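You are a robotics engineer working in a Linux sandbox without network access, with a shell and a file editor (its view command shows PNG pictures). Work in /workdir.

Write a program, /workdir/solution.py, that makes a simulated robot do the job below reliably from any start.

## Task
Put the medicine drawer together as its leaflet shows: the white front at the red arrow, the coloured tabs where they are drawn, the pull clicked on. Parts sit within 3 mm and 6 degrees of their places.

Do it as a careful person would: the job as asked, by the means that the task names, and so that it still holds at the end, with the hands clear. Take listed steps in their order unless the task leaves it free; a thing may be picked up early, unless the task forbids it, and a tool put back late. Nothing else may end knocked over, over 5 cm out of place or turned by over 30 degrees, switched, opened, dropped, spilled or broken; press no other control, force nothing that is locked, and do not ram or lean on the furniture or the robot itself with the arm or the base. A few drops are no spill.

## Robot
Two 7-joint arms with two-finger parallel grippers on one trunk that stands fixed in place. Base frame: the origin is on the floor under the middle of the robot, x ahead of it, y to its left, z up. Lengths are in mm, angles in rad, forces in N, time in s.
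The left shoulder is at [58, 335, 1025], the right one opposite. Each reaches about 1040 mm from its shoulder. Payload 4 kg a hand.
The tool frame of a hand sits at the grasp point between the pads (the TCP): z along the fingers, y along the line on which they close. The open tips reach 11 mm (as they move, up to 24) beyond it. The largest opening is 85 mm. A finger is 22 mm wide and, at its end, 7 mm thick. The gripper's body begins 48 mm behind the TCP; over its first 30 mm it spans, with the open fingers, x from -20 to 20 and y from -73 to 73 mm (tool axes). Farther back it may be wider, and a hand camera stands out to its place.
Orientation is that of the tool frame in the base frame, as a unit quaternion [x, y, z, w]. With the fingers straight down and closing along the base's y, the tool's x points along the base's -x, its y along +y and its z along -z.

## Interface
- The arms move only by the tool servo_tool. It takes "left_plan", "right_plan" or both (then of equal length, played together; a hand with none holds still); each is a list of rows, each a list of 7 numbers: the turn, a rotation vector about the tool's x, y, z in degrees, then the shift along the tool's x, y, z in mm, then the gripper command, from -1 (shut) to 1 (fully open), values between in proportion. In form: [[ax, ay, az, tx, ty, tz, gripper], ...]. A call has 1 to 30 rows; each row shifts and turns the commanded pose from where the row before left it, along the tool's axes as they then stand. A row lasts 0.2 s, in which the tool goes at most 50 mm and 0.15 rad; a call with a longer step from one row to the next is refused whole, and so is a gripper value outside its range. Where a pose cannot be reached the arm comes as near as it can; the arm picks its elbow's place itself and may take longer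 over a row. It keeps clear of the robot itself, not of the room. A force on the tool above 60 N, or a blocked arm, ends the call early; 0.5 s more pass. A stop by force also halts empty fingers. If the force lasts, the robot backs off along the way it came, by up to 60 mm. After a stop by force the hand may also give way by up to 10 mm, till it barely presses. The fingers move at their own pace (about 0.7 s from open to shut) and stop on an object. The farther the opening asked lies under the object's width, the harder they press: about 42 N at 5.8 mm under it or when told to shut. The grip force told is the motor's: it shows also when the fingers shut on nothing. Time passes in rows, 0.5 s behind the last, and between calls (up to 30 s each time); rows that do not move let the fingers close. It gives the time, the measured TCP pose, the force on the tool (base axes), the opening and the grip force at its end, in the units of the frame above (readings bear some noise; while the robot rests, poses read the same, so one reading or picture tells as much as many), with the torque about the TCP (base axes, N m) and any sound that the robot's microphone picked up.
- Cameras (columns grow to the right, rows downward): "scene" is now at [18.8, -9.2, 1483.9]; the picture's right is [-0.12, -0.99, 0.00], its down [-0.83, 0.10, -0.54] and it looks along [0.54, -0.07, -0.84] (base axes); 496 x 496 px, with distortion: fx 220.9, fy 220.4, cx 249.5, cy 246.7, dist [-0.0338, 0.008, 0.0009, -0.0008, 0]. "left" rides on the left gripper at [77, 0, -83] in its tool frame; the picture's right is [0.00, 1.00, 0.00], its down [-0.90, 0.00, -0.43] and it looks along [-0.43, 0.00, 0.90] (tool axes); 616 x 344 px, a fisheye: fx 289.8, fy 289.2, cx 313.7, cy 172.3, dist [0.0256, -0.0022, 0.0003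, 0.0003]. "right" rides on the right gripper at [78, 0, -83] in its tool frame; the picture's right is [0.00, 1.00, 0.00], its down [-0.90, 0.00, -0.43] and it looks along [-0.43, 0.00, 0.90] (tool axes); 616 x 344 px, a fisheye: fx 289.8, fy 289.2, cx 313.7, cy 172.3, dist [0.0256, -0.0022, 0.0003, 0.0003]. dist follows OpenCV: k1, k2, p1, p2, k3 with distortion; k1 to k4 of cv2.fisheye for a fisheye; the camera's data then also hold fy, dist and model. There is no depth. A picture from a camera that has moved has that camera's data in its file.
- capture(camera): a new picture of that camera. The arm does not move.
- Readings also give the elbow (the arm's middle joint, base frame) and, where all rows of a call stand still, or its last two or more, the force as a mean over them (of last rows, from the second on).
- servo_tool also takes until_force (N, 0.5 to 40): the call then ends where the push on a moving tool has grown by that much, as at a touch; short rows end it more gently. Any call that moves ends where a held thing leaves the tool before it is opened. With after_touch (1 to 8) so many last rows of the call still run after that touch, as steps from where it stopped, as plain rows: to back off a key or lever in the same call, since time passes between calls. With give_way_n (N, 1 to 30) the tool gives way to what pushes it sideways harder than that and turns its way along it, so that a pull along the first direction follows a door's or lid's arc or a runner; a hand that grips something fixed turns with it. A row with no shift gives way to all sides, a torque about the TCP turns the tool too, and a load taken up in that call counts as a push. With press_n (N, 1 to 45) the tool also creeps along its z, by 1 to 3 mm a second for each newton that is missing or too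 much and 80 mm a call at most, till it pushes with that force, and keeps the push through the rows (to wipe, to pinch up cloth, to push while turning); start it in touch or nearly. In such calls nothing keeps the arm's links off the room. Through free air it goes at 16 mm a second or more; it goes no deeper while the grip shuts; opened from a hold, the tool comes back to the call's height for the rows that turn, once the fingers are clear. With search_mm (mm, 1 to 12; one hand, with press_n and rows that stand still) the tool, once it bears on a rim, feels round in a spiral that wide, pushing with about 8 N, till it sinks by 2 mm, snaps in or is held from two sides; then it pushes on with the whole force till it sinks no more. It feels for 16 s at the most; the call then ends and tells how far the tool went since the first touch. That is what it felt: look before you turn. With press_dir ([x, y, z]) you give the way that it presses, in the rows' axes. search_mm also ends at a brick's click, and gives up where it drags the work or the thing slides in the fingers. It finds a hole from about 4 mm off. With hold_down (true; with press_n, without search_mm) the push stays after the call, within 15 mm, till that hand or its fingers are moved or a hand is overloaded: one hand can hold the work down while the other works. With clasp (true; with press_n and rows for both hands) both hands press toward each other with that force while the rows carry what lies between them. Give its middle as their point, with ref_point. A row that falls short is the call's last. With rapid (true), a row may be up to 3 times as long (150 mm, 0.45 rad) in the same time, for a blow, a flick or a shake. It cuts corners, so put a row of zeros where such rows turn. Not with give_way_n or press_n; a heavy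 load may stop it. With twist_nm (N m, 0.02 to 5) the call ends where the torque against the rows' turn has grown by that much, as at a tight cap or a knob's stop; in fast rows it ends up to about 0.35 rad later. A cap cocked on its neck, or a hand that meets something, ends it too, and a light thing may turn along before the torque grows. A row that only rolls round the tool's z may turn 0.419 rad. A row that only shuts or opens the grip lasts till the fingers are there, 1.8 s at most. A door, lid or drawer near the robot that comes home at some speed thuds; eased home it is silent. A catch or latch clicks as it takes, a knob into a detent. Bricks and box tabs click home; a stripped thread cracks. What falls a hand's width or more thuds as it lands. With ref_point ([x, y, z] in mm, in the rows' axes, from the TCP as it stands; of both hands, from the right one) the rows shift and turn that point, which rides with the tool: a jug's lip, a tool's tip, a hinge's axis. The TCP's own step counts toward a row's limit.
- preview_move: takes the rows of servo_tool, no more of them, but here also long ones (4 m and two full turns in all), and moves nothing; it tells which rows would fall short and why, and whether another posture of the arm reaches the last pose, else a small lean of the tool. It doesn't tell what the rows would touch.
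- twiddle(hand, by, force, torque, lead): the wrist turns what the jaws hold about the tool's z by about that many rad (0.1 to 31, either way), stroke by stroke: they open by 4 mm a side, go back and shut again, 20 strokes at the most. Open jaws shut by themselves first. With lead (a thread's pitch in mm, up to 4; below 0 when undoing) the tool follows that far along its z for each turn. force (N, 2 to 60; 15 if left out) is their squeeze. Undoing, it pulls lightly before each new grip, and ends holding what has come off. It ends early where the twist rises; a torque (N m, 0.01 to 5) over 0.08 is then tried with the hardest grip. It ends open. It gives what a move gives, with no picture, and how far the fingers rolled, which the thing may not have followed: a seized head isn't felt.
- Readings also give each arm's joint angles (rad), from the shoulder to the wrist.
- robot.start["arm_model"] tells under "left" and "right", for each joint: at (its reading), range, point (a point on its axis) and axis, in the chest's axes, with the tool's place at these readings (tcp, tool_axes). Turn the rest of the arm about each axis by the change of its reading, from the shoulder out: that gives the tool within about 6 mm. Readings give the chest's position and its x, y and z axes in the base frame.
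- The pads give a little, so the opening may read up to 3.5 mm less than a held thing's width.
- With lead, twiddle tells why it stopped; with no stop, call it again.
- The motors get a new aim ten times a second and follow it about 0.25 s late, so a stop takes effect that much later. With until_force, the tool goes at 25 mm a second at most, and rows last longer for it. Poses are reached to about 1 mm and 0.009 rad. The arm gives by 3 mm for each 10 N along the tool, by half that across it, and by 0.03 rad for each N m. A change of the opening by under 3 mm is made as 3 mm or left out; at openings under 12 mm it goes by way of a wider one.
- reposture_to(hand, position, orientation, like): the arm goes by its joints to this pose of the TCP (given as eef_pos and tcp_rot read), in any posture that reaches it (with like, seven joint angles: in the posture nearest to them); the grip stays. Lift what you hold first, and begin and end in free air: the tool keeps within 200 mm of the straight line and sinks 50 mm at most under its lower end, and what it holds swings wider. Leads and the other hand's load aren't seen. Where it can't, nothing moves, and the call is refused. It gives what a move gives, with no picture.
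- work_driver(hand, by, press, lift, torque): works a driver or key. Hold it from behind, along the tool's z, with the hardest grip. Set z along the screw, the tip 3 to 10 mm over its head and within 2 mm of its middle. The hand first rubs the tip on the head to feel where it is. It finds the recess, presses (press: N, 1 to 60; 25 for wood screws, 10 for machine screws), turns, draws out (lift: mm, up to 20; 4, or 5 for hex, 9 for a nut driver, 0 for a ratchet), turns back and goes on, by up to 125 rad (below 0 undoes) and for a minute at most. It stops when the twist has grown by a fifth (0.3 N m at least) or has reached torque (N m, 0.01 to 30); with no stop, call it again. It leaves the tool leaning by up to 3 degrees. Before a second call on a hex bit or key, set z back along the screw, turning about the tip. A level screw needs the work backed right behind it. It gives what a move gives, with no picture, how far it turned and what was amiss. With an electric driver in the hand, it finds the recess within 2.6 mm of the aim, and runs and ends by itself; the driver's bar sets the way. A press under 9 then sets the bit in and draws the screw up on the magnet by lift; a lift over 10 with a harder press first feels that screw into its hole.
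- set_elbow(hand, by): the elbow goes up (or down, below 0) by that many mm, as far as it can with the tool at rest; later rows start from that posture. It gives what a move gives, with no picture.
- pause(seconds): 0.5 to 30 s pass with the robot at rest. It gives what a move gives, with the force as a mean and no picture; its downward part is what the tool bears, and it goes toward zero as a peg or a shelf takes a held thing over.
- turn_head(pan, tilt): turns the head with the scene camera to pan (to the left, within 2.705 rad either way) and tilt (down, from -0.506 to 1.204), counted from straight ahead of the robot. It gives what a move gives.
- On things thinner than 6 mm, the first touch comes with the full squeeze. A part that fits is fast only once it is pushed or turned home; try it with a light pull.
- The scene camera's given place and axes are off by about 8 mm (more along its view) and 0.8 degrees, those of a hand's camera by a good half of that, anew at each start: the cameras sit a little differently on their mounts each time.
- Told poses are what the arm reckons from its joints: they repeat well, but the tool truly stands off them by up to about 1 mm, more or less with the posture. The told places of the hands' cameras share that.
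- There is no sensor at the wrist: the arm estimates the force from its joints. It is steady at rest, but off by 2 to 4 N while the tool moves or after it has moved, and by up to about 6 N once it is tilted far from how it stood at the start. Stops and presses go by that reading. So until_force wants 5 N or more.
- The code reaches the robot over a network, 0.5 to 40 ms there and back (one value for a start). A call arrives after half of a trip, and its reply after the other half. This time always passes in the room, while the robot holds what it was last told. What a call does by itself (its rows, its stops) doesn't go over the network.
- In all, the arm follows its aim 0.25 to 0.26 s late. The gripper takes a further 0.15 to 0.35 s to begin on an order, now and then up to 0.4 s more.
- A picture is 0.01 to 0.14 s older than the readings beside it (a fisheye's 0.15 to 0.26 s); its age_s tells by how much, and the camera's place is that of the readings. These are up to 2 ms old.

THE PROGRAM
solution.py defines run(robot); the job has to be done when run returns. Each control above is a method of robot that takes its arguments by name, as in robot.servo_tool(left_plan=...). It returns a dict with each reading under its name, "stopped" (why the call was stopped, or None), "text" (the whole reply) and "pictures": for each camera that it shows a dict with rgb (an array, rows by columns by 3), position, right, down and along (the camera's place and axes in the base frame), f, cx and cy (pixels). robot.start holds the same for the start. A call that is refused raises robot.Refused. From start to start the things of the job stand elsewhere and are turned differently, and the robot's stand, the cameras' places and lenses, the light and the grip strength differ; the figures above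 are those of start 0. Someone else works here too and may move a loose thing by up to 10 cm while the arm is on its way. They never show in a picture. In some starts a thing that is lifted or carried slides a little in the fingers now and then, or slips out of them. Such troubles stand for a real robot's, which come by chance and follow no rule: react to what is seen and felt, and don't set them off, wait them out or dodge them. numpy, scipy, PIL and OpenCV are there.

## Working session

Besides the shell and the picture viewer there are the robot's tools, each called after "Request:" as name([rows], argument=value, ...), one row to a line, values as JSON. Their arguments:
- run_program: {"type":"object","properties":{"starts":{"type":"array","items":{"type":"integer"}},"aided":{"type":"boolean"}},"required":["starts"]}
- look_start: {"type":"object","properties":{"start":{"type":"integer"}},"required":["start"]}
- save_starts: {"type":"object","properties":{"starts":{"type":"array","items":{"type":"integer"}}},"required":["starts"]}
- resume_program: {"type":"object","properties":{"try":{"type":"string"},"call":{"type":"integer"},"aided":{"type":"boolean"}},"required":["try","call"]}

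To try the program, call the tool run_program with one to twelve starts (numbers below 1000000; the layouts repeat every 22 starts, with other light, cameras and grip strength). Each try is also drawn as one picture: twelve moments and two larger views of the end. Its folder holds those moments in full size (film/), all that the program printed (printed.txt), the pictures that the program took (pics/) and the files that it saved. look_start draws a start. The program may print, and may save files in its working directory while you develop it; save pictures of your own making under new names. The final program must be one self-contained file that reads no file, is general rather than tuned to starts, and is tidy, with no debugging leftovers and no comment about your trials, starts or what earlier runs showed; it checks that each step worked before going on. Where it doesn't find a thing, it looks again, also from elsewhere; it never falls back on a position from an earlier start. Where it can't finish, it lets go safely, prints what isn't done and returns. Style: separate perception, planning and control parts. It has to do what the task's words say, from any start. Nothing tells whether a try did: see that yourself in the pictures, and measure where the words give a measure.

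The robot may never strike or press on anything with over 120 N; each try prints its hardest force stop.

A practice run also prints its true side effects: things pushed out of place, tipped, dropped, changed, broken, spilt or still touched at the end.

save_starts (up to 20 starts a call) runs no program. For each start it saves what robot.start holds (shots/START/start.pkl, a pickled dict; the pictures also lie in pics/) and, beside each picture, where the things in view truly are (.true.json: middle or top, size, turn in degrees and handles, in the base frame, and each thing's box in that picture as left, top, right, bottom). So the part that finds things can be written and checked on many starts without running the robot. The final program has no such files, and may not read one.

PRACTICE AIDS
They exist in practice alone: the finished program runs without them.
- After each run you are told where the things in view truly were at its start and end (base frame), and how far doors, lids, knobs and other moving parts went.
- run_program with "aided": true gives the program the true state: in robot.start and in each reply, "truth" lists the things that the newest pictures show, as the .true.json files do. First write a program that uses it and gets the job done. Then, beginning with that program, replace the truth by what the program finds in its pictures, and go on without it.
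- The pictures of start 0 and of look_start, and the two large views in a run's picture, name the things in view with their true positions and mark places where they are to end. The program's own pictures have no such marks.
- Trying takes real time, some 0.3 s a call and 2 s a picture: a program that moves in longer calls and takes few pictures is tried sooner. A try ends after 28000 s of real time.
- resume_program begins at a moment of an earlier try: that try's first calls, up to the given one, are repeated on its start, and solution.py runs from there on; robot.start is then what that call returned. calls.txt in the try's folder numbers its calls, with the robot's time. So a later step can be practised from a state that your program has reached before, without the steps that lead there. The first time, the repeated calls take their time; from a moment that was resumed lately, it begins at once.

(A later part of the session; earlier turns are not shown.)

```bash
cd /workdir && cat src/35_scene.py
```

```text
# Spreads of what a fit may change: shifts along, then turns about the body's x, y and z.
FLAT = 0.01
ON_TABLE = (30, 30, 30, FLAT, FLAT, 5)
ON_BOARD = (3, 3, FLAT, FLAT, FLAT, 2)
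IN_STAND = (0.5, 3, 0.3, 0.2, 2, 0.4)
LOOSE = (3, 3, 3, 6, 6, 6)
ASTRAY = (8, 8, 8, 10, 10, 10)
SEATED = (0.3, 0.3, 0.15, 0.1, 0.4, 0.2)
RESTING = (0.5, 0.5, 0.5, 0.7, 0.7, 0.7)
PUT_IN = (0.5, 1.0, 2, 1, 1, 0.5)
BETWEEN_PADS = (2, 1, 2, 1, 2, 1)
JOLTS = np.r_[np.zeros((1, 6)), np.random.default_rng(0).normal(0, 4, (6, 6))]
SHAKE = grid({0: (4, 0.5), 1: (4, 0.5), 2: (2, 1)})
SLIDES = grid({0: (7.2, 0.8), 1: (1.6, 0.8), 2: (7.2, 0.8), 4: (6, 1.2)})


class Scene:
    """What is where: the board with its stands, the carcass and the parts."""

    def __init__(self, T):
        self.board = Body("board", BOARD, T, colour="green")
        self.carcass = Body("carcass", CARCASS, np.eye(4), self.board, "wood")
        self.stands, self.table, self.beside, *self.aprons = (
            Body("fixture", shape, np.eye(4), self.board, "brown" if shape is STANDS else "table")
            for shape in (STANDS, TABLE, BESIDE, *APRONS))
        self.parts = {name: Body(name, shape, home, self.board, colour)
                      for name, (shape, colour, home) in PARTS.items()}
        self.missing = set()        # parts that are not where they were believed to be
        self.strayed = set()        # parts that have lain loose, so that they may be turned over

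    @property
    def level(self):
        return self.board.T[2, 3]

    def bodies(self, *but):
        known = [self.board, self.stands, self.carcass, *self.parts.values()]
        return [body for body in known if body not in but and not self.missing.intersection(body.chain)]

    def obstacles(self, *but):
        return self.bodies(*but) + [self.table, self.beside]

    def on(self, base, *but):
        return [body for body in self.bodies(*but) if base in body.chain]

    def lock(self, views, base, *but):
        """Sets the views right by the edges of a base and of what rests on it; board and carcass may have slid a little."""
        wanted = self.on(base, *but)
        for view in views:
            nudge(view, [view], self.bodies(), wanted, SHAKE)
        fit(views, self.bodies(), dict.fromkeys({base, self.carcass}, ON_BOARD), wanted=wanted)

    def follow(self, views, base):
        """Searches for the board or the carcass if its edges are not where they were; tells if it has moved."""
        def agreement():
            return support(views, self.bodies(), [base, self.stands] if base is self.board else self.on(base))

        best = first = agreement(), base.local.copy()
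        for reaches in ((12,), (40, 6), (100, 25, 6)):
            if best[0] > 0.55:
                break
            base.put(best[1], base.base)
            for reach in reaches:
                angle = min(reach / 2, 12)
                nudge(base, views, self.bodies(), self.on(base),
                      grid({0: (reach, reach / 12), 1: (reach, reach / 12), 5: (angle, angle / 6)}))
            fit(views, self.bodies(), {base: ON_BOARD}, (4, 3, 2), arm_error=None, wanted=self.on(base))
            note("follow", base.name, best[0], agreement(), difference(best[1], base.local))
            if agreement() > best[0] + 0.1:
                best = agreement(), base.local.copy()
        base.put(best[1], base.base)
        return best is not first

    def lock_on_all(self, views):
        """Sets the views right by everything, after finding how far the board and the carcass have slid."""
        self.lock(views, self.board)
        self.follow(views, self.board)
        self.follow(views, self.carcass)
        self.lock(views, self.board)

    def face_arrow(self, views):
        """Turns the carcass's frame so that its front is the end with the red arrow."""
        patch = grid({0: (22, 1), 1: (12, 1)})[:, :3] + (-80, 0, FLOOR + 0.1)
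        redness = []
        for T in (self.carcass.T, self.carcass.T @ CARCASS.flip(180 * Z)):
            points = carry(T, patch)
            shades = [tints(view.colours(points))[view.sees(points, self.bodies()), 0] for view in views]
            redness.append(max(shade.max() - np.median(shade) if len(shade) else 0 for shade in shades))
        note("arrow", redness)
        if redness[1] > redness[0]:
            self.carcass.put(self.carcass.local @ CARCASS.flip(180 * Z), self.board)

    def turn_by_notches(self, views, part, margin):
        """Turns a part's frame to a lookalike whose notches and grooves show better, by a margin, than its own."""
        bodies, first, results = self.bodies(part) + [part], part.local, []
        for F in part.shape.lookalikes:
            part.put(first @ F, part.base)
            fit(views, bodies, {part: RESTING}, (2, 1.5), arm_error=None, wanted=[part])
            score = -margin * len(results[:1])
            for edges in (Edges(view, part, bodies) for view in views):
                edges.keep(part.shape.telltales(edges.points, edges.directions))
                if len(edges.points):
                    score += (np.minimum(edges.profiles(1)[1].max(1) / 12, 1) - 0.5).sum()
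            results.append((score, part.local))
        note("notches", [r[0] for r in results])
        part.put(max(results, key=lambda result: result[0])[1], part.base)

    def turn_by_lettering(self, views, plate):
        """Turns the name plate's frame over if its lettering shows in the lower half."""
        halves = carry(plate.T, [LETTERING, LETTERING * (1, 1, -1) + PLATE.size[2] * Z])
        points, upright = halves.reshape(-1, 3), 0.0
        for view in views:
            seen = view.sees(points, self.bodies()).reshape(halves.shape[:3]).all(0)
            shade = tints(view.colours(points))[:, 2].reshape(halves.shape[:3])
            upper, lower = np.minimum(np.abs(shade[..., 4:] - 2 * shade[..., 2:-2] + shade[..., :-4]), 0.15)
            facing = unit(view.T[:3, 3] - plate.middle) @ plate.T[:3, 0]
            upright += facing ** 2 * (upper - lower)[seen[:, 4:] & seen[:, :-4]].sum()
        note("lettering", upright)
        if upright < -0.5:
            plate.put(plate.local @ PLATE.flip(180 * X), plate.base)

    def turn_right(self, views, part, margin=0.0):
        """Settles which way round a part is, where its outline leaves that open."""
        if part.shape is PLATE:
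            self.turn_by_lettering(views, part)
        elif part.shape is not PULL:
            self.turn_by_notches(views, part, margin)

    def slide(self, views, part):
        """Fits a part that lies loose by sliding and turning it on what bears it."""
        carrier = Body("carrier", None, pose(part.middle))
        part.put_at(part.T, carrier)
        fit(views, self.bodies(), {carrier: ON_BOARD})
        part.put_at(part.T, self.board)

    def confirm(self, view, part):
        """Sets a view right and tells whether it shows a part where it was."""
        self.lock([view], self.board)
        if part in self.strayed:
            self.slide([view], part)
        else:
            fit([view], self.bodies(), {part: IN_STAND})
        return self.shows([view], part)

    def in_fingers(self, views, part, tips, base):
        """Measures against a base a part that may have slid or tipped between the tips; returns its edge support."""
        self.lock(views, base)
        if self.follow(views, base):
            self.lock(views, base)
        local, wanted, results = inverse(tips) @ part.T, self.on(base) + [part], []
        for step in np.r_[np.zeros((1, 6)), grid({3: (12, 12), 4: (24, 12)}), grid({0: (12, 12), 2: (12, 12)})]:
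            pads = Body("pads", None, tips @ motion(step))
            part.put(local, pads)
            nudge(pads, views, self.bodies(), [part], SLIDES)
            fit(views, self.bodies(), {pads: BETWEEN_PADS}, wanted=wanted)
            results.append((support(views, self.bodies(), [part]), part.T))
            if results[-1][0] > 0.55:
                break
        note("in fingers", [r[0] for r in results])
        edges, T = max(results, key=lambda result: result[0])
        part.put(T)
        if edges < 0.55 and part in self.strayed:
            edges = self.best_of(views, part, self.jolted(views, part))
        if part in self.strayed:
            self.turn_right(views, part, 18)
        free = {**dict.fromkeys(self.on(self.carcass), SEATED), self.carcass: ON_BOARD, part: RESTING}
        fit(views, self.bodies(), free, (2, 1.5), wanted=wanted)
        return edges

    def in_place(self, views, part, place, heights):
        """Measures a part that stands at about one of some heights over its seat; tells whether it is there."""
        self.lock(views, self.carcass, part)
        results = []
        for height in heights:
            part.put(place.local @ pose(height * Z), place.base)
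            nudge(part, views, self.bodies(), [part], grid({1: (2, 1), 2: (2, 0.5)}))
            fit(views, self.bodies(), {part: PUT_IN}, wanted=self.on(self.carcass))
            results.append((support(views, self.bodies(), [part]), part.local))
        note("in place", [r[0] for r in results])
        edges, local = max(results, key=lambda result: result[0])
        part.put(local, place.base)
        return place.has(part) and (edges > 0.45 or self.shows(views, part))

    def evidence(self, views, part, apron=0):
        return [Evidence(view, part, self.bodies(part) + [self.aprons[apron]]) for view in views]

    def shows(self, views, part):
        """Whether the views show a part where it is believed to be."""
        edges = support(views, self.bodies(), [part])
        colours = overlap(self.evidence(views, part, 1), part.T) if edges < 0.6 else 1.0
        note("shows", part.name, edges, colours)
        return edges + colours / 2 > 0.68 or colours > 0.75

    def jolted(self, views, part):
        """A part's pose, and those to which its edges are drawn from afar after small jolts."""
        bodies, poses, middle = self.bodies(part) + [part], [part.T], pose(part.shape.middle)
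        for T in part.T @ middle @ motion(JOLTS) @ inverse(middle):
            part.put(T)
            fit(views, bodies, {part: ASTRAY}, (12, 8, 5, 3), arm_error=None, wanted=[part])
            poses.append(part.T)
        return poses

    def best_of(self, views, part, poses, evidence=()):
        """Fits a part from each of some poses and leaves it at the best; returns its edge support."""
        bodies, results = self.bodies(part) + [part], []
        for T in poses:
            part.put(T)
            fit(views, bodies, {part: LOOSE}, (3, 2, 1.5), arm_error=None, wanted=[part])
            votes = edge_votes(views, bodies, [part])
            colours = sum(e.about(part.T)[0].sum() for e in evidence)
            sunk = max(-clearance(part.shape.boxes, part.T, self.bodies(part))[0] - 2, 0)
            results.append(((votes - 0.4).sum() + colours / 8 - 20 * sunk, votes.sum() / max(len(votes), 20), part.T))
        note("best of", [r[0] for r in results], [r[1] for r in results])
        _, edges, T = max(results, key=lambda result: result[0])
        part.put(T)
        return edges

    def find(self, views, part, apron=0, close=False):
        """Searches the views for a part in any pose, on an apron or close to where it is believed to be."""
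        evidence, obstacles = self.evidence(views, part, apron), self.bodies(part) + [self.table]
        shape, before = self.aprons[apron].shape, part.T
        low, high = np.r_[shape.low[:2], -9], np.r_[shape.high[:2], 110]
        if close:
            middle, radius = carry(inverse(self.board.T), part.middle), part.shape.size.max() / 2 + 20
            low, high = np.maximum(low, middle - radius), np.minimum(high, middle + radius)
        points, weights = likely_points(evidence, self.board.T, low, high)
        for _ in range(3):
            if len(points) < 5:
                break
            poses = likely_poses(evidence, points, weights, obstacles)
            self.best_of(views, part, poses + [before] * close, evidence)
            self.best_of(views, part, self.jolted(views, part), evidence)
            edges = self.best_of(views, part, part.T @ np.array(part.shape.lookalikes), evidence)
            colours, gap = overlap(evidence, part.T), clearance(part.shape.boxes, part.T, obstacles)[0]
            note("FIND", part.name, len(points), edges, colours, gap, difference(self.board.T, part.T))
            if edges + colours / 2 > 0.6 and colours > 0.3 and abs(gap) < 4:
                part.put_at(part.T, self.board)
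                self.missing.discard(part)
                self.strayed.add(part)
                self.turn_right(views, part)
                least_turned = max(part.shape.symmetries, key=lambda S: np.trace((inverse(before) @ part.T @ S)[:3, :3]))
                part.put(part.local @ least_turned, self.board)
                return True
            elsewhere = length(points - part.middle) > part.shape.size.max() / 2 + 10
            points, weights = points[elsewhere], weights[elsewhere]
        part.put_at(before, self.board)
        return False

    def rest(self, views, part):
        """Lays a found part onto what bears it; one that seems nearly level may be quite so."""
        up = max(np.r_[part.T[:3, :3].T, -part.T[:3, :3].T], key=lambda axis: axis[2])
        tilt, results = angle_between(up, Z), []
        level = turned_about(part.T, part.middle, unit(np.cross(up, Z)) * tilt)
        lifts, core = np.arange(-5, 2.05, 0.1), part.shape.boxes + np.array([[0.3], [-0.3]])
        for T in [level] * int(tilt < 8) + [part.T] * int(tilt * part.shape.size.max() > 220):
            free = clearance(core, shifted(T, lifts[:, None] * Z), self.bodies(part) + [self.table]) > 0
            borne = free.any() and not free.all()
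            part.put_at(shifted(T, (lifts[free][0] + 0.25) * Z) if borne else T, self.board)
            self.slide(views, part)
            results.append((support(views, self.bodies(), [part]) + 0.05 * borne + 0.03 * (T is level), part.local))
        note("rest", tilt, [r[0] for r in results])
        part.put(max(results, key=lambda result: result[0])[1], self.board)
```

```bash
cd /workdir && cat src/40_control.py src/60_task.py | head -420
```

```text
# ----------------------------------------------------------------------------
# Control
# ----------------------------------------------------------------------------
OPEN = 85.0
UPPER_ARM, FOREARM, WRIST = 421.0, 314.4, 309.5     # the last from the wrist's centre to the TCP
REACH = 733.5                                       # from the shoulder to the wrist's centre
ELBOW_OUT = np.radians(10)
EASY_POSTURE = [-0.55, 0.2, 0.0, 1.8, -0.45, 1.1, 1.5]
CAMERA = np.array([77.5, 0, -83])
CAMERA_SLANT = 25.5


def hand_axes(heading, tilt=0.0):
    """Fingers down, the camera's side toward heading, the fingers swung that way by tilt."""
    return turn(heading * Z) @ turn(-tilt * Y) @ np.diag([1.0, -1.0, -1.0])


def heading_and_swing(R):
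    """Splits a hand's axes into a heading and the swing that takes it off the vertical."""
    swing = unit(np.cross(-Z, R[:, 2])) * angle_between(-Z, R[:, 2])
    side = turn(-swing) @ R[:, 0]
    return np.degrees(np.arctan2(side[1], side[0])), swing


def tip_reach(width):
    """How far the finger tips reach beyond the TCP at an opening."""
    return 11 + 0.96 * (np.sqrt(57.5 ** 2 - (width / 2 - 5.5) ** 2) - 44)


def hand_boxes(width, spare=0.0, margin=0.0, sweep=0.0):
    """The room that the hand takes while it opens from width by spare and draws back by sweep."""
    a, b, tip = width / 2, min(width + spare, OPEN) / 2, tip_reach(width)
    links, knuckles = max(b + 33, b / 2 + 47), max(b + 33, 63)
    boxes = np.array(both_sides(-11, 11, a, b + 7, tip - 38, tip)
                     + both_sides(-8, 8, a, b + 14, tip - 38, tip - 5)
                     + both_sides(-14, 14, a, b + 22, tip - 50, tip - 37)
                     + both_sides(-14, 14, a, b + 33, tip - 60, tip - 42)
                     + [box(-20, 20, -links, links, tip - 72, tip - 52),
                        box(-20, 20, -knuckles, knuckles, -92, tip - 70),
                        box(-38, 38, -43, 43, -142, -86), box(-47, 47, -47, 47, -355, -142),
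                        box(-58, -30, -20, 20, -128, -78), box(30, 88, -46, 46, -180, -138),
                        box(30, 97, -18, 18, -120, -66)])                      # the last is the camera
    return boxes + [[-margin, -margin, -sweep], [margin, margin, 0]]


class Arm:
    """One arm: what it can reach, and its moves along straight lines."""

    def __init__(self, rig, name):
        self.rig, self.name = rig, name
        self.side = 1 if name == "left" else -1
        model = rig.readings["arm_model"][name]
        chest = pose(rig.readings["chest position"], np.array(rig.readings["chest axes"], float).T)
        self.shoulder = carry(chest, [*model["point"][0][:2], model["point"][1][2]])
        self.mount = np.eye(4)
        self.opening = OPEN

    def read(self, key):
        return np.array(self.rig.readings[f"{self.name}_{key}"], float)

    @property
    def other(self):
        return self.rig.right if self is self.rig.left else self.rig.left

    @property
    def T(self):
        return pose(self.read("eef_pos"), Rotation.from_quat(self.read("tcp_rot")).as_matrix())

    @property
    def width(self):
        return float(self.read("width"))

    @property
    def is_loaded(self):
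        return self.opening == 0 and self.width > 1.0

    def holds(self, width, slack=0.0):
        """Whether the shut fingers have something about that wide, or wider by slack, between them."""
        return self.opening == 0 and abs(self.width - width - slack / 2) < min(0.5 * width, 4.0) + slack / 2

    def forearm(self, poses):
        """At poses of the TCP: the wrist's centre, the forearm's direction and the way that the elbow bends."""
        wrist = carry(poses, -WRIST * Z)
        along = unit(wrist - self.shoulder)
        up = unit(Z - along * along[..., 2:])
        bulge = np.cos(ELBOW_OUT) * up + np.sin(ELBOW_OUT) * self.side * np.cross(up, along)
        span = np.clip(length(wrist - self.shoulder), 150, REACH)[..., None]
        foot = (UPPER_ARM ** 2 - FOREARM ** 2 + span ** 2) / (2 * span)
        fore = unit((span - foot) * along - np.sqrt(UPPER_ARM ** 2 - foot ** 2) * bulge)
        return wrist, fore, unit(fore * dot(fore, bulge)[..., None] - bulge)

    def joints(self, poses):
        """The arm's stretch and the wrist's twist, bend and roll at poses of the TCP."""
        wrist, fore, inward = self.forearm(poses)
        x, y, z = np.moveaxis(poses[..., :3, :3], -1, 0)
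        twist = np.degrees(np.arctan2(dot(z, np.cross(fore, inward)), dot(z, inward)))
        roll = np.degrees(np.arctan2(-dot(fore, y), dot(fore, x)))
        return length(wrist - self.shoulder), twist, angle_between(fore, z), roll

    def spine(self, poses):
        """Points along the arm from the elbow to the gripper's body."""
        wrist, fore, _ = self.forearm(poses)
        return np.stack([wrist - d * fore for d in np.linspace(FOREARM, 0, 6)]
                        + [wrist + d * poses[..., :3, 2] for d in (50, 100)], axis=-2)

    def from_other(self, poses, other_poses):
        """The room between this arm's links and the other's."""
        between = self.spine(poses)[..., None, :] - self.other.spine(other_poses)[..., None, :, :]
        return length(between).min((-1, -2)) - 130

    def slacks(self, poses):
        """How far each joint is from its end or from where the wrist would flip over."""
        stretch, twist, bend, roll = self.joints(poses)
        return np.stack([6 * (REACH - stretch), (stretch - 330) / 2, 140 - np.abs(twist),
                         2 * (114 - bend), 2 * (bend - 16), 170 - np.abs(roll)], axis=-1)

    def strain(self, poses):
        """The cost of poses: near 0 where they are easy, infinite where they are out of reach."""
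        slacks = self.slacks(poses)
        return np.where(slacks.min(-1) > 0, np.exp(-np.abs(slacks)[..., None] / (20, 9)).dot((1, 4)).sum(-1), np.inf)

    def leaned(self, poses, pivot=None, limit=REACH - 8):
        """The poses, leaned about their TCP or a pivot as little as it takes to be reached."""
        pivot = poses[..., :3, 3] if pivot is None else pivot
        wrist, shoulder = carry(poses, -WRIST * Z) - pivot, self.shoulder - pivot
        r, d = length(wrist), length(shoulder)
        allowed = np.degrees(np.arccos(np.clip((r * r + d * d - limit ** 2) / (2 * r * d), -1, 1)))
        lean = np.maximum(angle_between(wrist, shoulder) - allowed, 0)
        return turned_about(poses, pivot, unit(np.cross(wrist, shoulder)) * lean[..., None])

    def line(self, start, target, step):
        """Poses a row apart on a straight line, turning the way round that the wrist can."""
        (h0, s0), (h1, s1) = heading_and_swing(start[:3, :3]), heading_and_swing(target[:3, :3])
        shift, short = target[:3, 3] - start[:3, 3], (h1 - h0 + 180) % 360 - 180
        for spin in (short, short - 360 * np.sign(short)):
            angle = np.hypot(1.1 * spin, 1.2 * length(s1 - s0))
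            count = int(max(1, np.ceil(length(shift) / step), np.ceil(angle / 7)))
            t = np.arange(1, count + 1)[:, None] / count
            poses = pose(start[:3, 3] + t * shift, turn(s0 + t * (s1 - s0)) @ hand_axes(h0 + t * spin))
            if abs(short) < 20 or np.abs(np.diff(self.joints(np.r_[[start], poses])[3])).max() < 180:
                break
        return list(poses)

    def path(self, targets, step=40.0, start=None):
        """Poses a row apart from here through the targets, with a row of rest at each corner."""
        poses = [self.T if start is None else start]
        for target in targets:
            if not near(poses[-1], target, 0.01, 0.01):
                poses += poses[-1:] * (len(poses) > 1) + self.line(poses[-1], target, step)
        return np.array(poses)

    def row(self, step=np.zeros(6)):
        return [float(v) for v in (*step[3:], *step[:3], 2 * self.opening / OPEN - 1)]

    def rows(self, path, rest=0):
        return [self.row(difference(a, b)) for a, b in zip(path, path[1:])] + [self.row()] * rest

    def move(self, *targets, step=40.0, rest=0, **options):
        """Goes through the targets; returns why it was stopped, if it was."""
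        return self.rig.play({self: self.rows(self.path(targets, step), rest)}, **options)

    def reposture(self, T):
        """Goes by the joints to a pose, with the elbow up and the wrist unwound; free air only."""
        self.rig.call("reposture_to", hand=self.name, position=T[:3, 3].tolist(), like=EASY_POSTURE,
                      orientation=Rotation.from_matrix(T[:3, :3]).as_quat().tolist())
        note("reposture", self.read("joint angles"), self.joints(T), difference(T, self.T))

    def settle(self, T, close=0.3, tries=2, rest=0):
        """Gets the hand's readings onto a pose; a small hop gets over the servo's dead band."""
        for _ in range(tries):
            if length((T - self.T)[:2, 3]) < close and near(self.T, T, 0.8, 0.3):
                break
            self.move(shifted(T, 2 * Z), T, step=15, rest=rest)

    def grip(self, opening):
        """Sets the fingers and waits till they stand."""
        self.opening = float(np.clip(opening, 0, OPEN))
        self.rig.play({self: [self.row()] * 2})

    def press_down(self, force, rows=8):
        """Pushes straight down for a while."""
        way = [float(v) for v in -self.T[2, :3]]
        self.rig.play({self: [self.row()] * rows}, press_n=float(force), press_dir=way)


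class Rig:
    """The robot: its two arms, its cameras and its latest readings."""

    def __init__(self, robot):
        self.robot, self.readings = robot, dict(robot.start)
        self.left, self.right = Arm(self, "left"), Arm(self, "right")
        self.arms = (self.left, self.right)
        self.holds = {}         # {arm: hold} for the arms that carry a part
        self.heard = ""

    @property
    def has_clicked(self):
        return "snap" in self.heard

    def call(self, name, **arguments):
        try:
            reply = getattr(self.robot, name)(**arguments)
        except self.robot.Refused as refusal:
            raise Trouble(f"the robot refused a move: {refusal}") from refusal
        self.readings.update(reply)
        return reply

    def play(self, plans, **options):
        """Plays the rows {arm: rows} together; returns why they were stopped, if they were."""
        count = max(len(rows) for rows in plans.values())
        plans = {arm: rows + [arm.row()] * (count - len(rows)) for arm, rows in plans.items()}
        for first in range(0, count, 30):
            rows = {f"{arm.name}_plan": rows[first:first + 30] for arm, rows in plans.items()}
            reply = self.call("servo_tool", **rows, **options)
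            self.heard += reply["text"]
            if any(f"({arm.name} hand): the held thing left" in reply["text"] for arm in self.holds):
                note("DROP at", [a.T[:3, 3] for a in plans])
                raise Trouble("the part slipped out of the fingers")
            if reply["stopped"]:
                return str(reply["stopped"])
        return None

    def travel(self, paths, rest=0):
        """Moves the arms along their paths {arm: poses} through free air; they have to arrive."""
        stopped = self.play({arm: arm.rows(path, rest) for arm, path in paths.items()})
        for arm, path in paths.items():
            if not stopped and not near(arm.T, path[-1], 3, 1.5) and near(arm.T, path[-1], 40, 20):
                note("short of", difference(arm.T, path[-1]))
                stopped = arm.move(path[-1], step=15, rest=rest)
            if not near(arm.T, path[-1], 6, 3):
                note("NOT THERE", difference(arm.T, path[-1]), arm.read("joint angles"), arm.slacks(path[-1]))
                raise Trouble(f"the {arm.name} hand did not get to its place ({stopped or 'out of reach'})")

    def look(self, arm=None):
        """A view from an arm's camera, or from the head's."""
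        name = arm.name if arm else "scene"
        picture = self.call("capture", camera=name)["pictures"][name]
        hands = [(hand_boxes(a.width, margin=1.5)[:-1 if a is arm else None], a.T @ pose(Z)) for a in self.arms]
        return View(picture, name, arm.mount if arm else None, hands)


# ----------------------------------------------------------------------------
# The job
# ----------------------------------------------------------------------------
# From where the hands' cameras overlook the board: x, y toward the hand's own side, height, heading, lean.
STATIONS = ((-70, 160, 340, 0, 0), (-50, 300, 270, -90, 32))
LOW_STATION = (-70, 110, 210, -90, -42)
WIDER_STATIONS = ((-60, 330, 380, 0, 0), (30, 230, 340, -45, 10))
CLEAR = 88.0                    # over the board, fingers are clear of the drawer
ENTRY = 2.0                     # over the mouth of the grooves, a part is lined up
TRIES = 10


class Job:
    """Puts the drawer together, step by step."""

    def __init__(self, robot):
        self.rig = Rig(robot)
        self.holds = self.rig.holds
        self.scene = self.grasps = self.shoves = self.motion = self.drawn = None
        self.done = set()

    def set_up(self, T):
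        self.scene = Scene(T)
        self.grasps = GraspPlanner(self.scene, self.rig.arms)
        self.shoves = ShovePlanner(self.scene, self.grasps)
        self.motion = MotionPlanner(self.scene, self.holds)

    # -- moving and looking

    def go(self, arm, target, *other_targets):
        """Takes a hand to a pose, and the other to the first of its poses to which there is a way."""
        for other_target in other_targets or [parked(arm.other)]:
            paths = self.motion.together(arm, target, other_target)
            if paths:
                return self.rig.travel(paths, rest=2)
        raise Trouble(f"there is no free way for the {arm.name} hand")

    def rise(self, arm):
        """Draws a hand straight up till it is clear of the drawer."""
        arm.move(self.motion.raised(arm, arm.T, CLEAR), step=20, rest=2)

    def park(self):
        if self.scene:
            self.go(self.rig.left, parked(self.rig.left))

    def look(self, *arms):
        for hold in self.holds.values():
            hold.part.put(hold.arm.T @ inverse(hold.grasp))
        return [self.rig.look(arm) for arm in arms]

    def overlook(self, station):
        """Views of the board's halves from both hands."""
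        x, y, height, heading, lean = station
        for arm in self.rig.arms:
            arm.opening = OPEN
        self.go(self.rig.left, *(
            arm.leaned(overhead(carry(self.scene.board.T, (x, arm.side * y, height)), arm.side * heading, lean))
            for arm in self.rig.arms))
        return self.look(*self.rig.arms)

    # -- finding things

    def sight_board(self):
        """The kit as one body, roughly placed by the head's camera."""
        for arm in self.rig.arms:
            try:
                arm.reposture(parked(arm))
            except Trouble:
                note("REPOSTURE REFUSED")
                arm.move(parked(arm))
        for pan, tilt in ((0.0, 0.85), (0.5, 0.85), (-0.5, 0.85), (0.0, 0.5)):
            self.rig.call("turn_head", pan=pan, tilt=tilt)
            view = self.rig.look()
            score, T = find_board(view)
            note("board", score, T[:3, 3])
            if score > 0.35:
                kit = Body("kit", kit_shape(), T)
                fit([view], [kit], {kit: ON_TABLE}, (5, 4, 3, 2), (3, 3, 3, 0.3, 0.3, 0.3))
                return kit
        raise Trouble("the kit's board is not to be seen")

    def survey(self):
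        """Finds the board and the parts on it, and how the cameras sit on the hands."""
        kit, views = self.sight_board(), []
        self.set_up(kit.T)
        for station, reach in zip((*STATIONS, LOW_STATION), (36, 14, 10)):
            for view in self.overlook(station):
                nudge(view, [view], [kit], [kit], grid({0: (reach, 2), 1: (reach, 2), 2: (reach / 2, reach / 4), 5: (1.5, 1.5)}))
                fit([view], [kit], {}, (5, 4, 3, 2), (30, 30, 30, 2, 2, 2))
                views.append(view)
            fit(views, [kit], {kit: ON_TABLE}, (2, 2), mounts=True)
            self.set_up(kit.T)
        note("kit", difference(np.eye(4), kit.T), [difference(np.eye(4), a.mount) for a in self.rig.arms])
        if support(views, [kit], [kit]) < 0.45:
            raise Trouble("the kit does not look as expected")
        self.scene.lock_on_all(views)
        self.scene.face_arrow(views)
        self.scene.missing.update([part for part in self.scene.parts.values() if not self.scene.shows(views, part)])
        for part in list(self.scene.missing):
            self.scene.find(views, part)
        show("survey", views, self.scene.bodies())

    def read_leaflet(self):
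        """Reads from the leaflet behind the board where the tabs go."""
        for y in (20, -100, 140, -220, 260):
            arm = self.rig.left if y > 0 else self.rig.right
            frame = self.scene.board.T @ pose((258, y, 35), LEAFLET_AXES)
            with contextlib.suppress(Trouble):
                self.go(arm.other, parked(arm.other), *self.motion.facing(arm, frame))
                view, = self.look(arm)
                show("leaflet", [view], self.scene.bodies())
                self.drawn = read_plan(view, frame)
            if self.drawn:
                return
        raise Trouble("the leaflet's plan is not to be seen")

    def search(self, part):
        """Looks for a part on the board, then also round it; tells whether it is found."""
        views = []
        for apron, stations in enumerate((STATIONS, WIDER_STATIONS)):
            views += [view for station in stations for view in self.overlook(station)]
            self.scene.lock_on_all(views)
            show("search", views, self.scene.bodies())
            if self.scene.find(views, part, apron):
                return True
        return False

    def inspect(self, part):
        """Looks closely from several sides how a loose part lies."""
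        views = []
        for arm, T in self.motion.close_ups(self.rig.arms, part):
            arm.opening = OPEN
            if self.motion.together(arm, T, parked(arm.other)):
                self.go(arm, T)
                views += self.look(arm)
        self.scene.missing.add(part)
        self.scene.lock_on_all(views)
        show("close", views, self.scene.bodies() + [part])
        if len(views) < 2 or not self.scene.find(views, part, 1, close=True):
            raise Trouble(f"the {part.name} is not to be found")
        self.scene.rest(views, part)

    def measure(self, hold, base):
        """Measures with both cameras how a held part stands to a base, and corrects the hold by that."""
        arm, part = hold.arm, hold.part
        views = self.look(arm, arm.other)
        edges = self.scene.in_fingers(views, part, backed(arm.T, -tip_reach(hold.width)), base)
        note("measure", [support([v], self.scene.bodies(), [part]) for v in views], difference(arm.T @ inverse(hold.grasp), part.T), "base", [support([v], self.scene.bodies(), self.scene.on(base)) for v in views])
        show("held", views, self.scene.bodies())
        if edges < 0.35:
            raise Trouble(f"the {part.name} is not to be seen in the fingers")
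        hold.grasp = inverse(part.T) @ arm.T
        return views

    # -- taking and passing on

    def pinch(self, hold, T, slack=0.0):
        """Takes an open hand along its fingers to T and shuts it; tells whether it has the part."""
        arm, start, opening = hold.arm, hold.arm.T, hold.arm.opening
        arm.move(arm.leaned(backed(T, 28), limit=REACH), step=25)
        arm.move(T, until_force=10)
        note("reached", difference(T, arm.T), arm.read("ft_force"))
        if near(arm.T, T, 3, 2):
            arm.settle(T, 0.5, 1)
            arm.grip(0)
            note("gripped", arm.width, hold.width, arm.read("ft_force"), difference(T, arm.T))
            if arm.holds(hold.width, slack):
                self.holds[arm] = hold
                return True
            arm.grip(opening)
        arm.move(start, step=20)
        return False

    def approach(self, arm, part, local):
        """Brings a hand before a pose in a part's frame and sees that the part is still there; returns the view."""
        self.go(arm, arm.leaned(backed(part.T @ local, STANDOFF)))
        view, = self.look(arm)
        there = self.scene.confirm(view, part)
        show("pick", [view], self.scene.bodies())
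```

```bash
cd /workdir && cat src/40_control.py src/60_task.py | tail -n +421
```

```text
        if not there:
            raise Trouble(f"the {part.name} is no longer where it was")
        return view

    def pick(self, part, place):
        """Takes a part from where it stands or lies."""
        hold, local, opening = self.grasps.take(part, place)
        arm, skewed = hold.arm, angle_between(local[:3, 2], hold.grasp[:3, 2]) > 5
        note("PICK", part.name, describe(hold), opening - hold.width, "skew", angle_between(local[:3, 2], hold.grasp[:3, 2]))
        arm.opening = min(opening, OPEN)
        view = self.approach(arm, part, local)
        if not self.pinch(hold, backed(view.reached(part.T @ local), -1.0 * (hold.width > 20)), 10.0 * skewed):
            raise Trouble(f"the fingers did not get hold of the {part.name}")
        if not skewed:
            hold.grasp = inverse(view.reached(part.T)) @ arm.T
        if arm.move(arm.leaned(shifted(arm.T, 22 * Z), limit=REACH), until_force=20):
            raise Trouble(f"the {part.name} is caught on something")
        note("lifted", arm.width)
        if not arm.holds(hold.width):
            raise Trouble(f"the {part.name} does not sit well in the fingers")
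        return hold

    def shove(self, part):
        """Shoves a part that can't be taken as it lies with the shut fingers."""
        arm, touch, shift = self.shoves.shove(part)
        local, arm.opening = inverse(part.T) @ shifted(touch, -RUN_UP * unit(shift)), 0
        start = self.approach(arm, part, local).reached(part.T @ local)
        arm.move(arm.leaned(backed(start, 28), limit=REACH), step=25)
        if not arm.move(start, until_force=8) or near(arm.T, start, 1.5, 1):
            arm.move(shifted(start, RUN_UP * unit(shift) + shift), until_force=8)
            gone = max((arm.T - start)[:3, 3] @ unit(shift) - RUN_UP, 0)
            note("shoved", gone, arm.read("ft_force"))
            part.put_at(shifted(part.T, gone * unit(shift)), self.scene.board)
            arm.move(shifted(arm.T, -3 * unit(shift)))
        arm.move(arm.leaned(backed(arm.T, STANDOFF), limit=REACH), step=20)

    def hand_over(self, hold, taken):
        """Passes a part to the other hand; returns the hold in which it is then."""
        giver, taker, part = hold.arm, taken.arm, hold.part
        meeting = self.grasps.meeting(hold, taken)
        note("HANDOVER", describe(hold), describe(taken), carry(inverse(self.scene.board.T) @ meeting, part.shape.middle))
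        taker.opening = min(taken.width + 14, OPEN)
        self.go(giver, meeting @ hold.grasp, backed(meeting @ taken.grasp, STANDOFF))
        views = self.measure(hold, self.scene.board)
        if (not near(part.T, meeting, 12, 8) or between_hands(hold.grasps, taken.grasps)[0, 0] < 1.5
                or not self.pinch(taken, views[1].reached(part.T @ taken.grasp))):
            return hold
        del self.holds[giver]
        giver.grip(hold.width + 11)
        giver.move(backed(giver.T, STANDOFF), step=20)
        return taken

    def let_go(self, hold):
        del self.holds[hold.arm]
        hold.arm.grip(hold.width + 11)
        self.rise(hold.arm)

    def lay_down(self, hold):
        """Lowers a part that is still held onto a free spot of the board, and lets go."""
        arm, hold.width = hold.arm, max(hold.width, hold.arm.width)
        with contextlib.suppress(Trouble):
            if arm.is_loaded:
                self.rise(arm)
                self.go(arm, shifted(self.motion.free_spot(hold), 20 * Z))
        with contextlib.suppress(Trouble):
            if arm.is_loaded:
                arm.move(shifted(arm.T, (self.scene.level - arm.T[2, 3]) * Z), until_force=6)
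        self.let_go(hold)

    # -- putting in

    def line_up(self, hold, place):
        """Brings a held part over the mouth of its grooves; returns how high to let it go, or None if held unfit."""
        arm, part = hold.arm, hold.part
        for _ in range(4):
            self.measure(hold, self.scene.carcass)
            entry = place.at(place.depth + ENTRY, place.aside)
            cost, symmetry, short = (v[0] for v in self.grasps.puts(arm, part, place, hold.grasps))
            note("miss", difference(entry, part.T), cost)
            if np.isinf(cost) or symmetry or not near(entry, part.T, 60, 25):
                return None
            if near(entry, part.T, 2.0, 1.5):
                break
            arm.settle(holding(arm, entry, hold.grasp), rest=2)
        return short

    def lower(self, hold, place, offset, short):
        """Lowers a lined up part by feel; returns how high over its seat it got."""
        arm, self.rig.heard = hold.arm, ""
        entry, inside, seat = (holding(arm, place.at(height) @ pose(offset), hold.grasp)
                               for height in (place.depth + ENTRY, place.depth - 5, short or -3))
        arm.settle(entry)
        if not arm.move(inside, step=1.0, until_force=6):
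            arm.move(seat, until_force=10)
            if place.clicks:
                self.press(arm, place)
        note("lowered", difference(place.at(), arm.T @ inverse(hold.grasp)), arm.read("ft_force"))
        return hold.height_in(place)

    def press(self, arm, place):
        """Presses a part home; one that has yet to click is pressed harder and harder till it does."""
        for force in (15, 25, 35, 45):
            arm.press_down(force)
            note("press", force, arm.read("ft_force"), arm.T[:3, 3])
            if not place.clicks or self.rig.has_clicked:
                return

    def insert(self, hold, place):
        """Puts a held part in and lets go; returns False if it turns out to be held unfit for that."""
        arm, part = hold.arm, hold.part
        _, symmetry, _ = self.grasps.puts(arm, part, place, hold.grasps)
        hold.grasp = part.shape.symmetries[symmetry[0]] @ hold.grasp
        hover = place.depth + (2 if part in self.scene.strayed else 1) * HOVER
        self.go(arm, holding(arm, place.at(hover, place.aside), hold.grasp), *self.motion.watches(hold, place))
        for offset in ((0, 0, 0), (0, 0, 0), (0.6, 0, 0), (-0.6, 0, 0), (0, 0.6, 0), (0, -0.6, 0)):
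            short = self.line_up(hold, place)
            if short is None:
                self.rise(arm)
                return False
            height = self.lower(hold, place, offset, short)
            if height < short + 3:
                part.put(place.local @ pose(max(height, 0) * Z), place.base)
                self.let_go(hold)
                return True
            arm.move(holding(arm, place.at(place.depth + 2 * HOVER) @ pose(offset), hold.grasp), step=15, rest=2)
        raise Trouble(f"the {part.name} does not go in")

    def push_down(self, part, place):
        """Pushes a part that is in its grooves home with the shut fingers; returns the height felt."""
        push = self.grasps.push(part, place)
        arm, T = push.arm, holding(push.arm, place.at(place.miss(part)[2] + 3), push.grasp)
        note("PUSH", describe(push))
        arm.opening = 0
        self.go(arm, arm.leaned(shifted(T, HOVER * Z), limit=REACH), *self.motion.watches(push, place))
        arm.move(T, step=2, until_force=10)
        self.press(arm, place)
        height = push.height_in(place)
        note("felt", height)
        arm.move(arm.leaned(shifted(T, 2 * HOVER * Z), limit=REACH), step=20, rest=2)
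        return height

    def see_home(self, part, place, push_first):
        """Looks at a part in its grooves and pushes it down while it stands high; tells whether it sits."""
        for push in (push_first, True, True):
            heights = [self.push_down(part, place)] if push else np.arange(0, max(place.miss(part)[2], 0) + 2.5, 4)
            views = self.look(*self.rig.arms)
            there = self.scene.in_place(views, part, place, heights)
            note("SEATED", part.name, there, place.miss(part))
            show("done", views, self.scene.bodies())
            if not there or (heights[0] < 1.8 if push else place.miss(part)[2] < 1.3):
                return there
        return False

    # -- the whole

    def take_up(self, part, place):
        """Takes a part; one that no hand can take as it lies is first shoved to where one can."""
        for _ in range(3):
            try:
                return self.pick(part, place)
            except NoGrasp:
                self.shove(part)
                self.inspect(part)
        return self.pick(part, place)

    def bring(self, part, place):
        """Takes a part and puts it in, by way of the other hand if need be."""
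        hold = self.take_up(part, place)
        for _ in range(6):
            _, _, taken = self.grasps.choose(part, place, {hold.arm: hold.grasps})
            if taken:
                hold = self.hand_over(hold, taken)
            elif self.insert(hold, place):
                return
        raise Trouble(f"the {part.name} could not be brought into a good hold")

    def fit_in(self, part, place):
        """Finds a part and sees it into its place."""
        if part in self.scene.missing and not self.search(part):
            part.put(place.local, place.base)       # it may be hidden in the drawer
        if part in self.scene.missing | self.scene.strayed:
            self.inspect(part)
        if place.has(part) and self.see_home(part, place, True):
            return
        self.bring(part, place)
        if not self.see_home(part, place, place.clicks and not self.rig.has_clicked):
            raise Trouble(f"the {part.name} does not sit in its place")

    def do_step(self, step):
        """Puts in the parts {part: place} of one step; one that can't be taken as it lies waits for the others."""
        waiting = [(part, 1) for part in step if part not in self.done]
        while waiting:
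            part, count = waiting.pop(0)
            try:
                self.fit_in(part, step[part])
                self.done.add(part)
            except Trouble as trouble:
                print(f"Try {count} for the {part.name}: {trouble}.")
                note("TROUBLE", trouble)
                untouched = isinstance(trouble, NoGrasp) and not self.holds
                waiting.insert(len(waiting) if untouched else 0, (part, count + 1))
                if not untouched:
                    self.scene.missing.add(part)
                for hold in list(self.holds.values()):
                    self.lay_down(hold)
                if count == TRIES:
                    raise
            checkpoint(self)

    def check(self, parts):
        """Looks the drawer over; those of the parts that have left their places count as not done."""
        views = [view for station in STATIONS for view in self.overlook(station)]
        self.scene.lock_on_all(views)
        show("check", views, self.scene.bodies())
        lost = {part for part in parts if not self.scene.shows(views, part)}
        note("CHECK", [part.name for part in lost])
        self.done -= lost
        self.scene.missing |= lost

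    def assemble(self):
        """Does the leaflet's steps, then again what a later one has undone."""
        steps = leaflet(self.scene.carcass, self.scene.parts, self.drawn)
        for step in steps:
            self.do_step(step)
        self.check(itertools.chain(*steps[:-1]))
        for step in steps:
            self.do_step(step)


def run(robot):
    job = Job(robot)
    try:
        if not restore(job): job.survey()
        if not job.drawn: job.read_leaflet()
        job.assemble()
        print("The drawer is put together.")
    except Trouble as trouble:
        done = {part.name for part in job.done}
        print(f"Not finished: {trouble}. Not in place: {', '.join(name for name in PARTS if name not in done)}.")
    with contextlib.suppress(Trouble):
        job.park()
```

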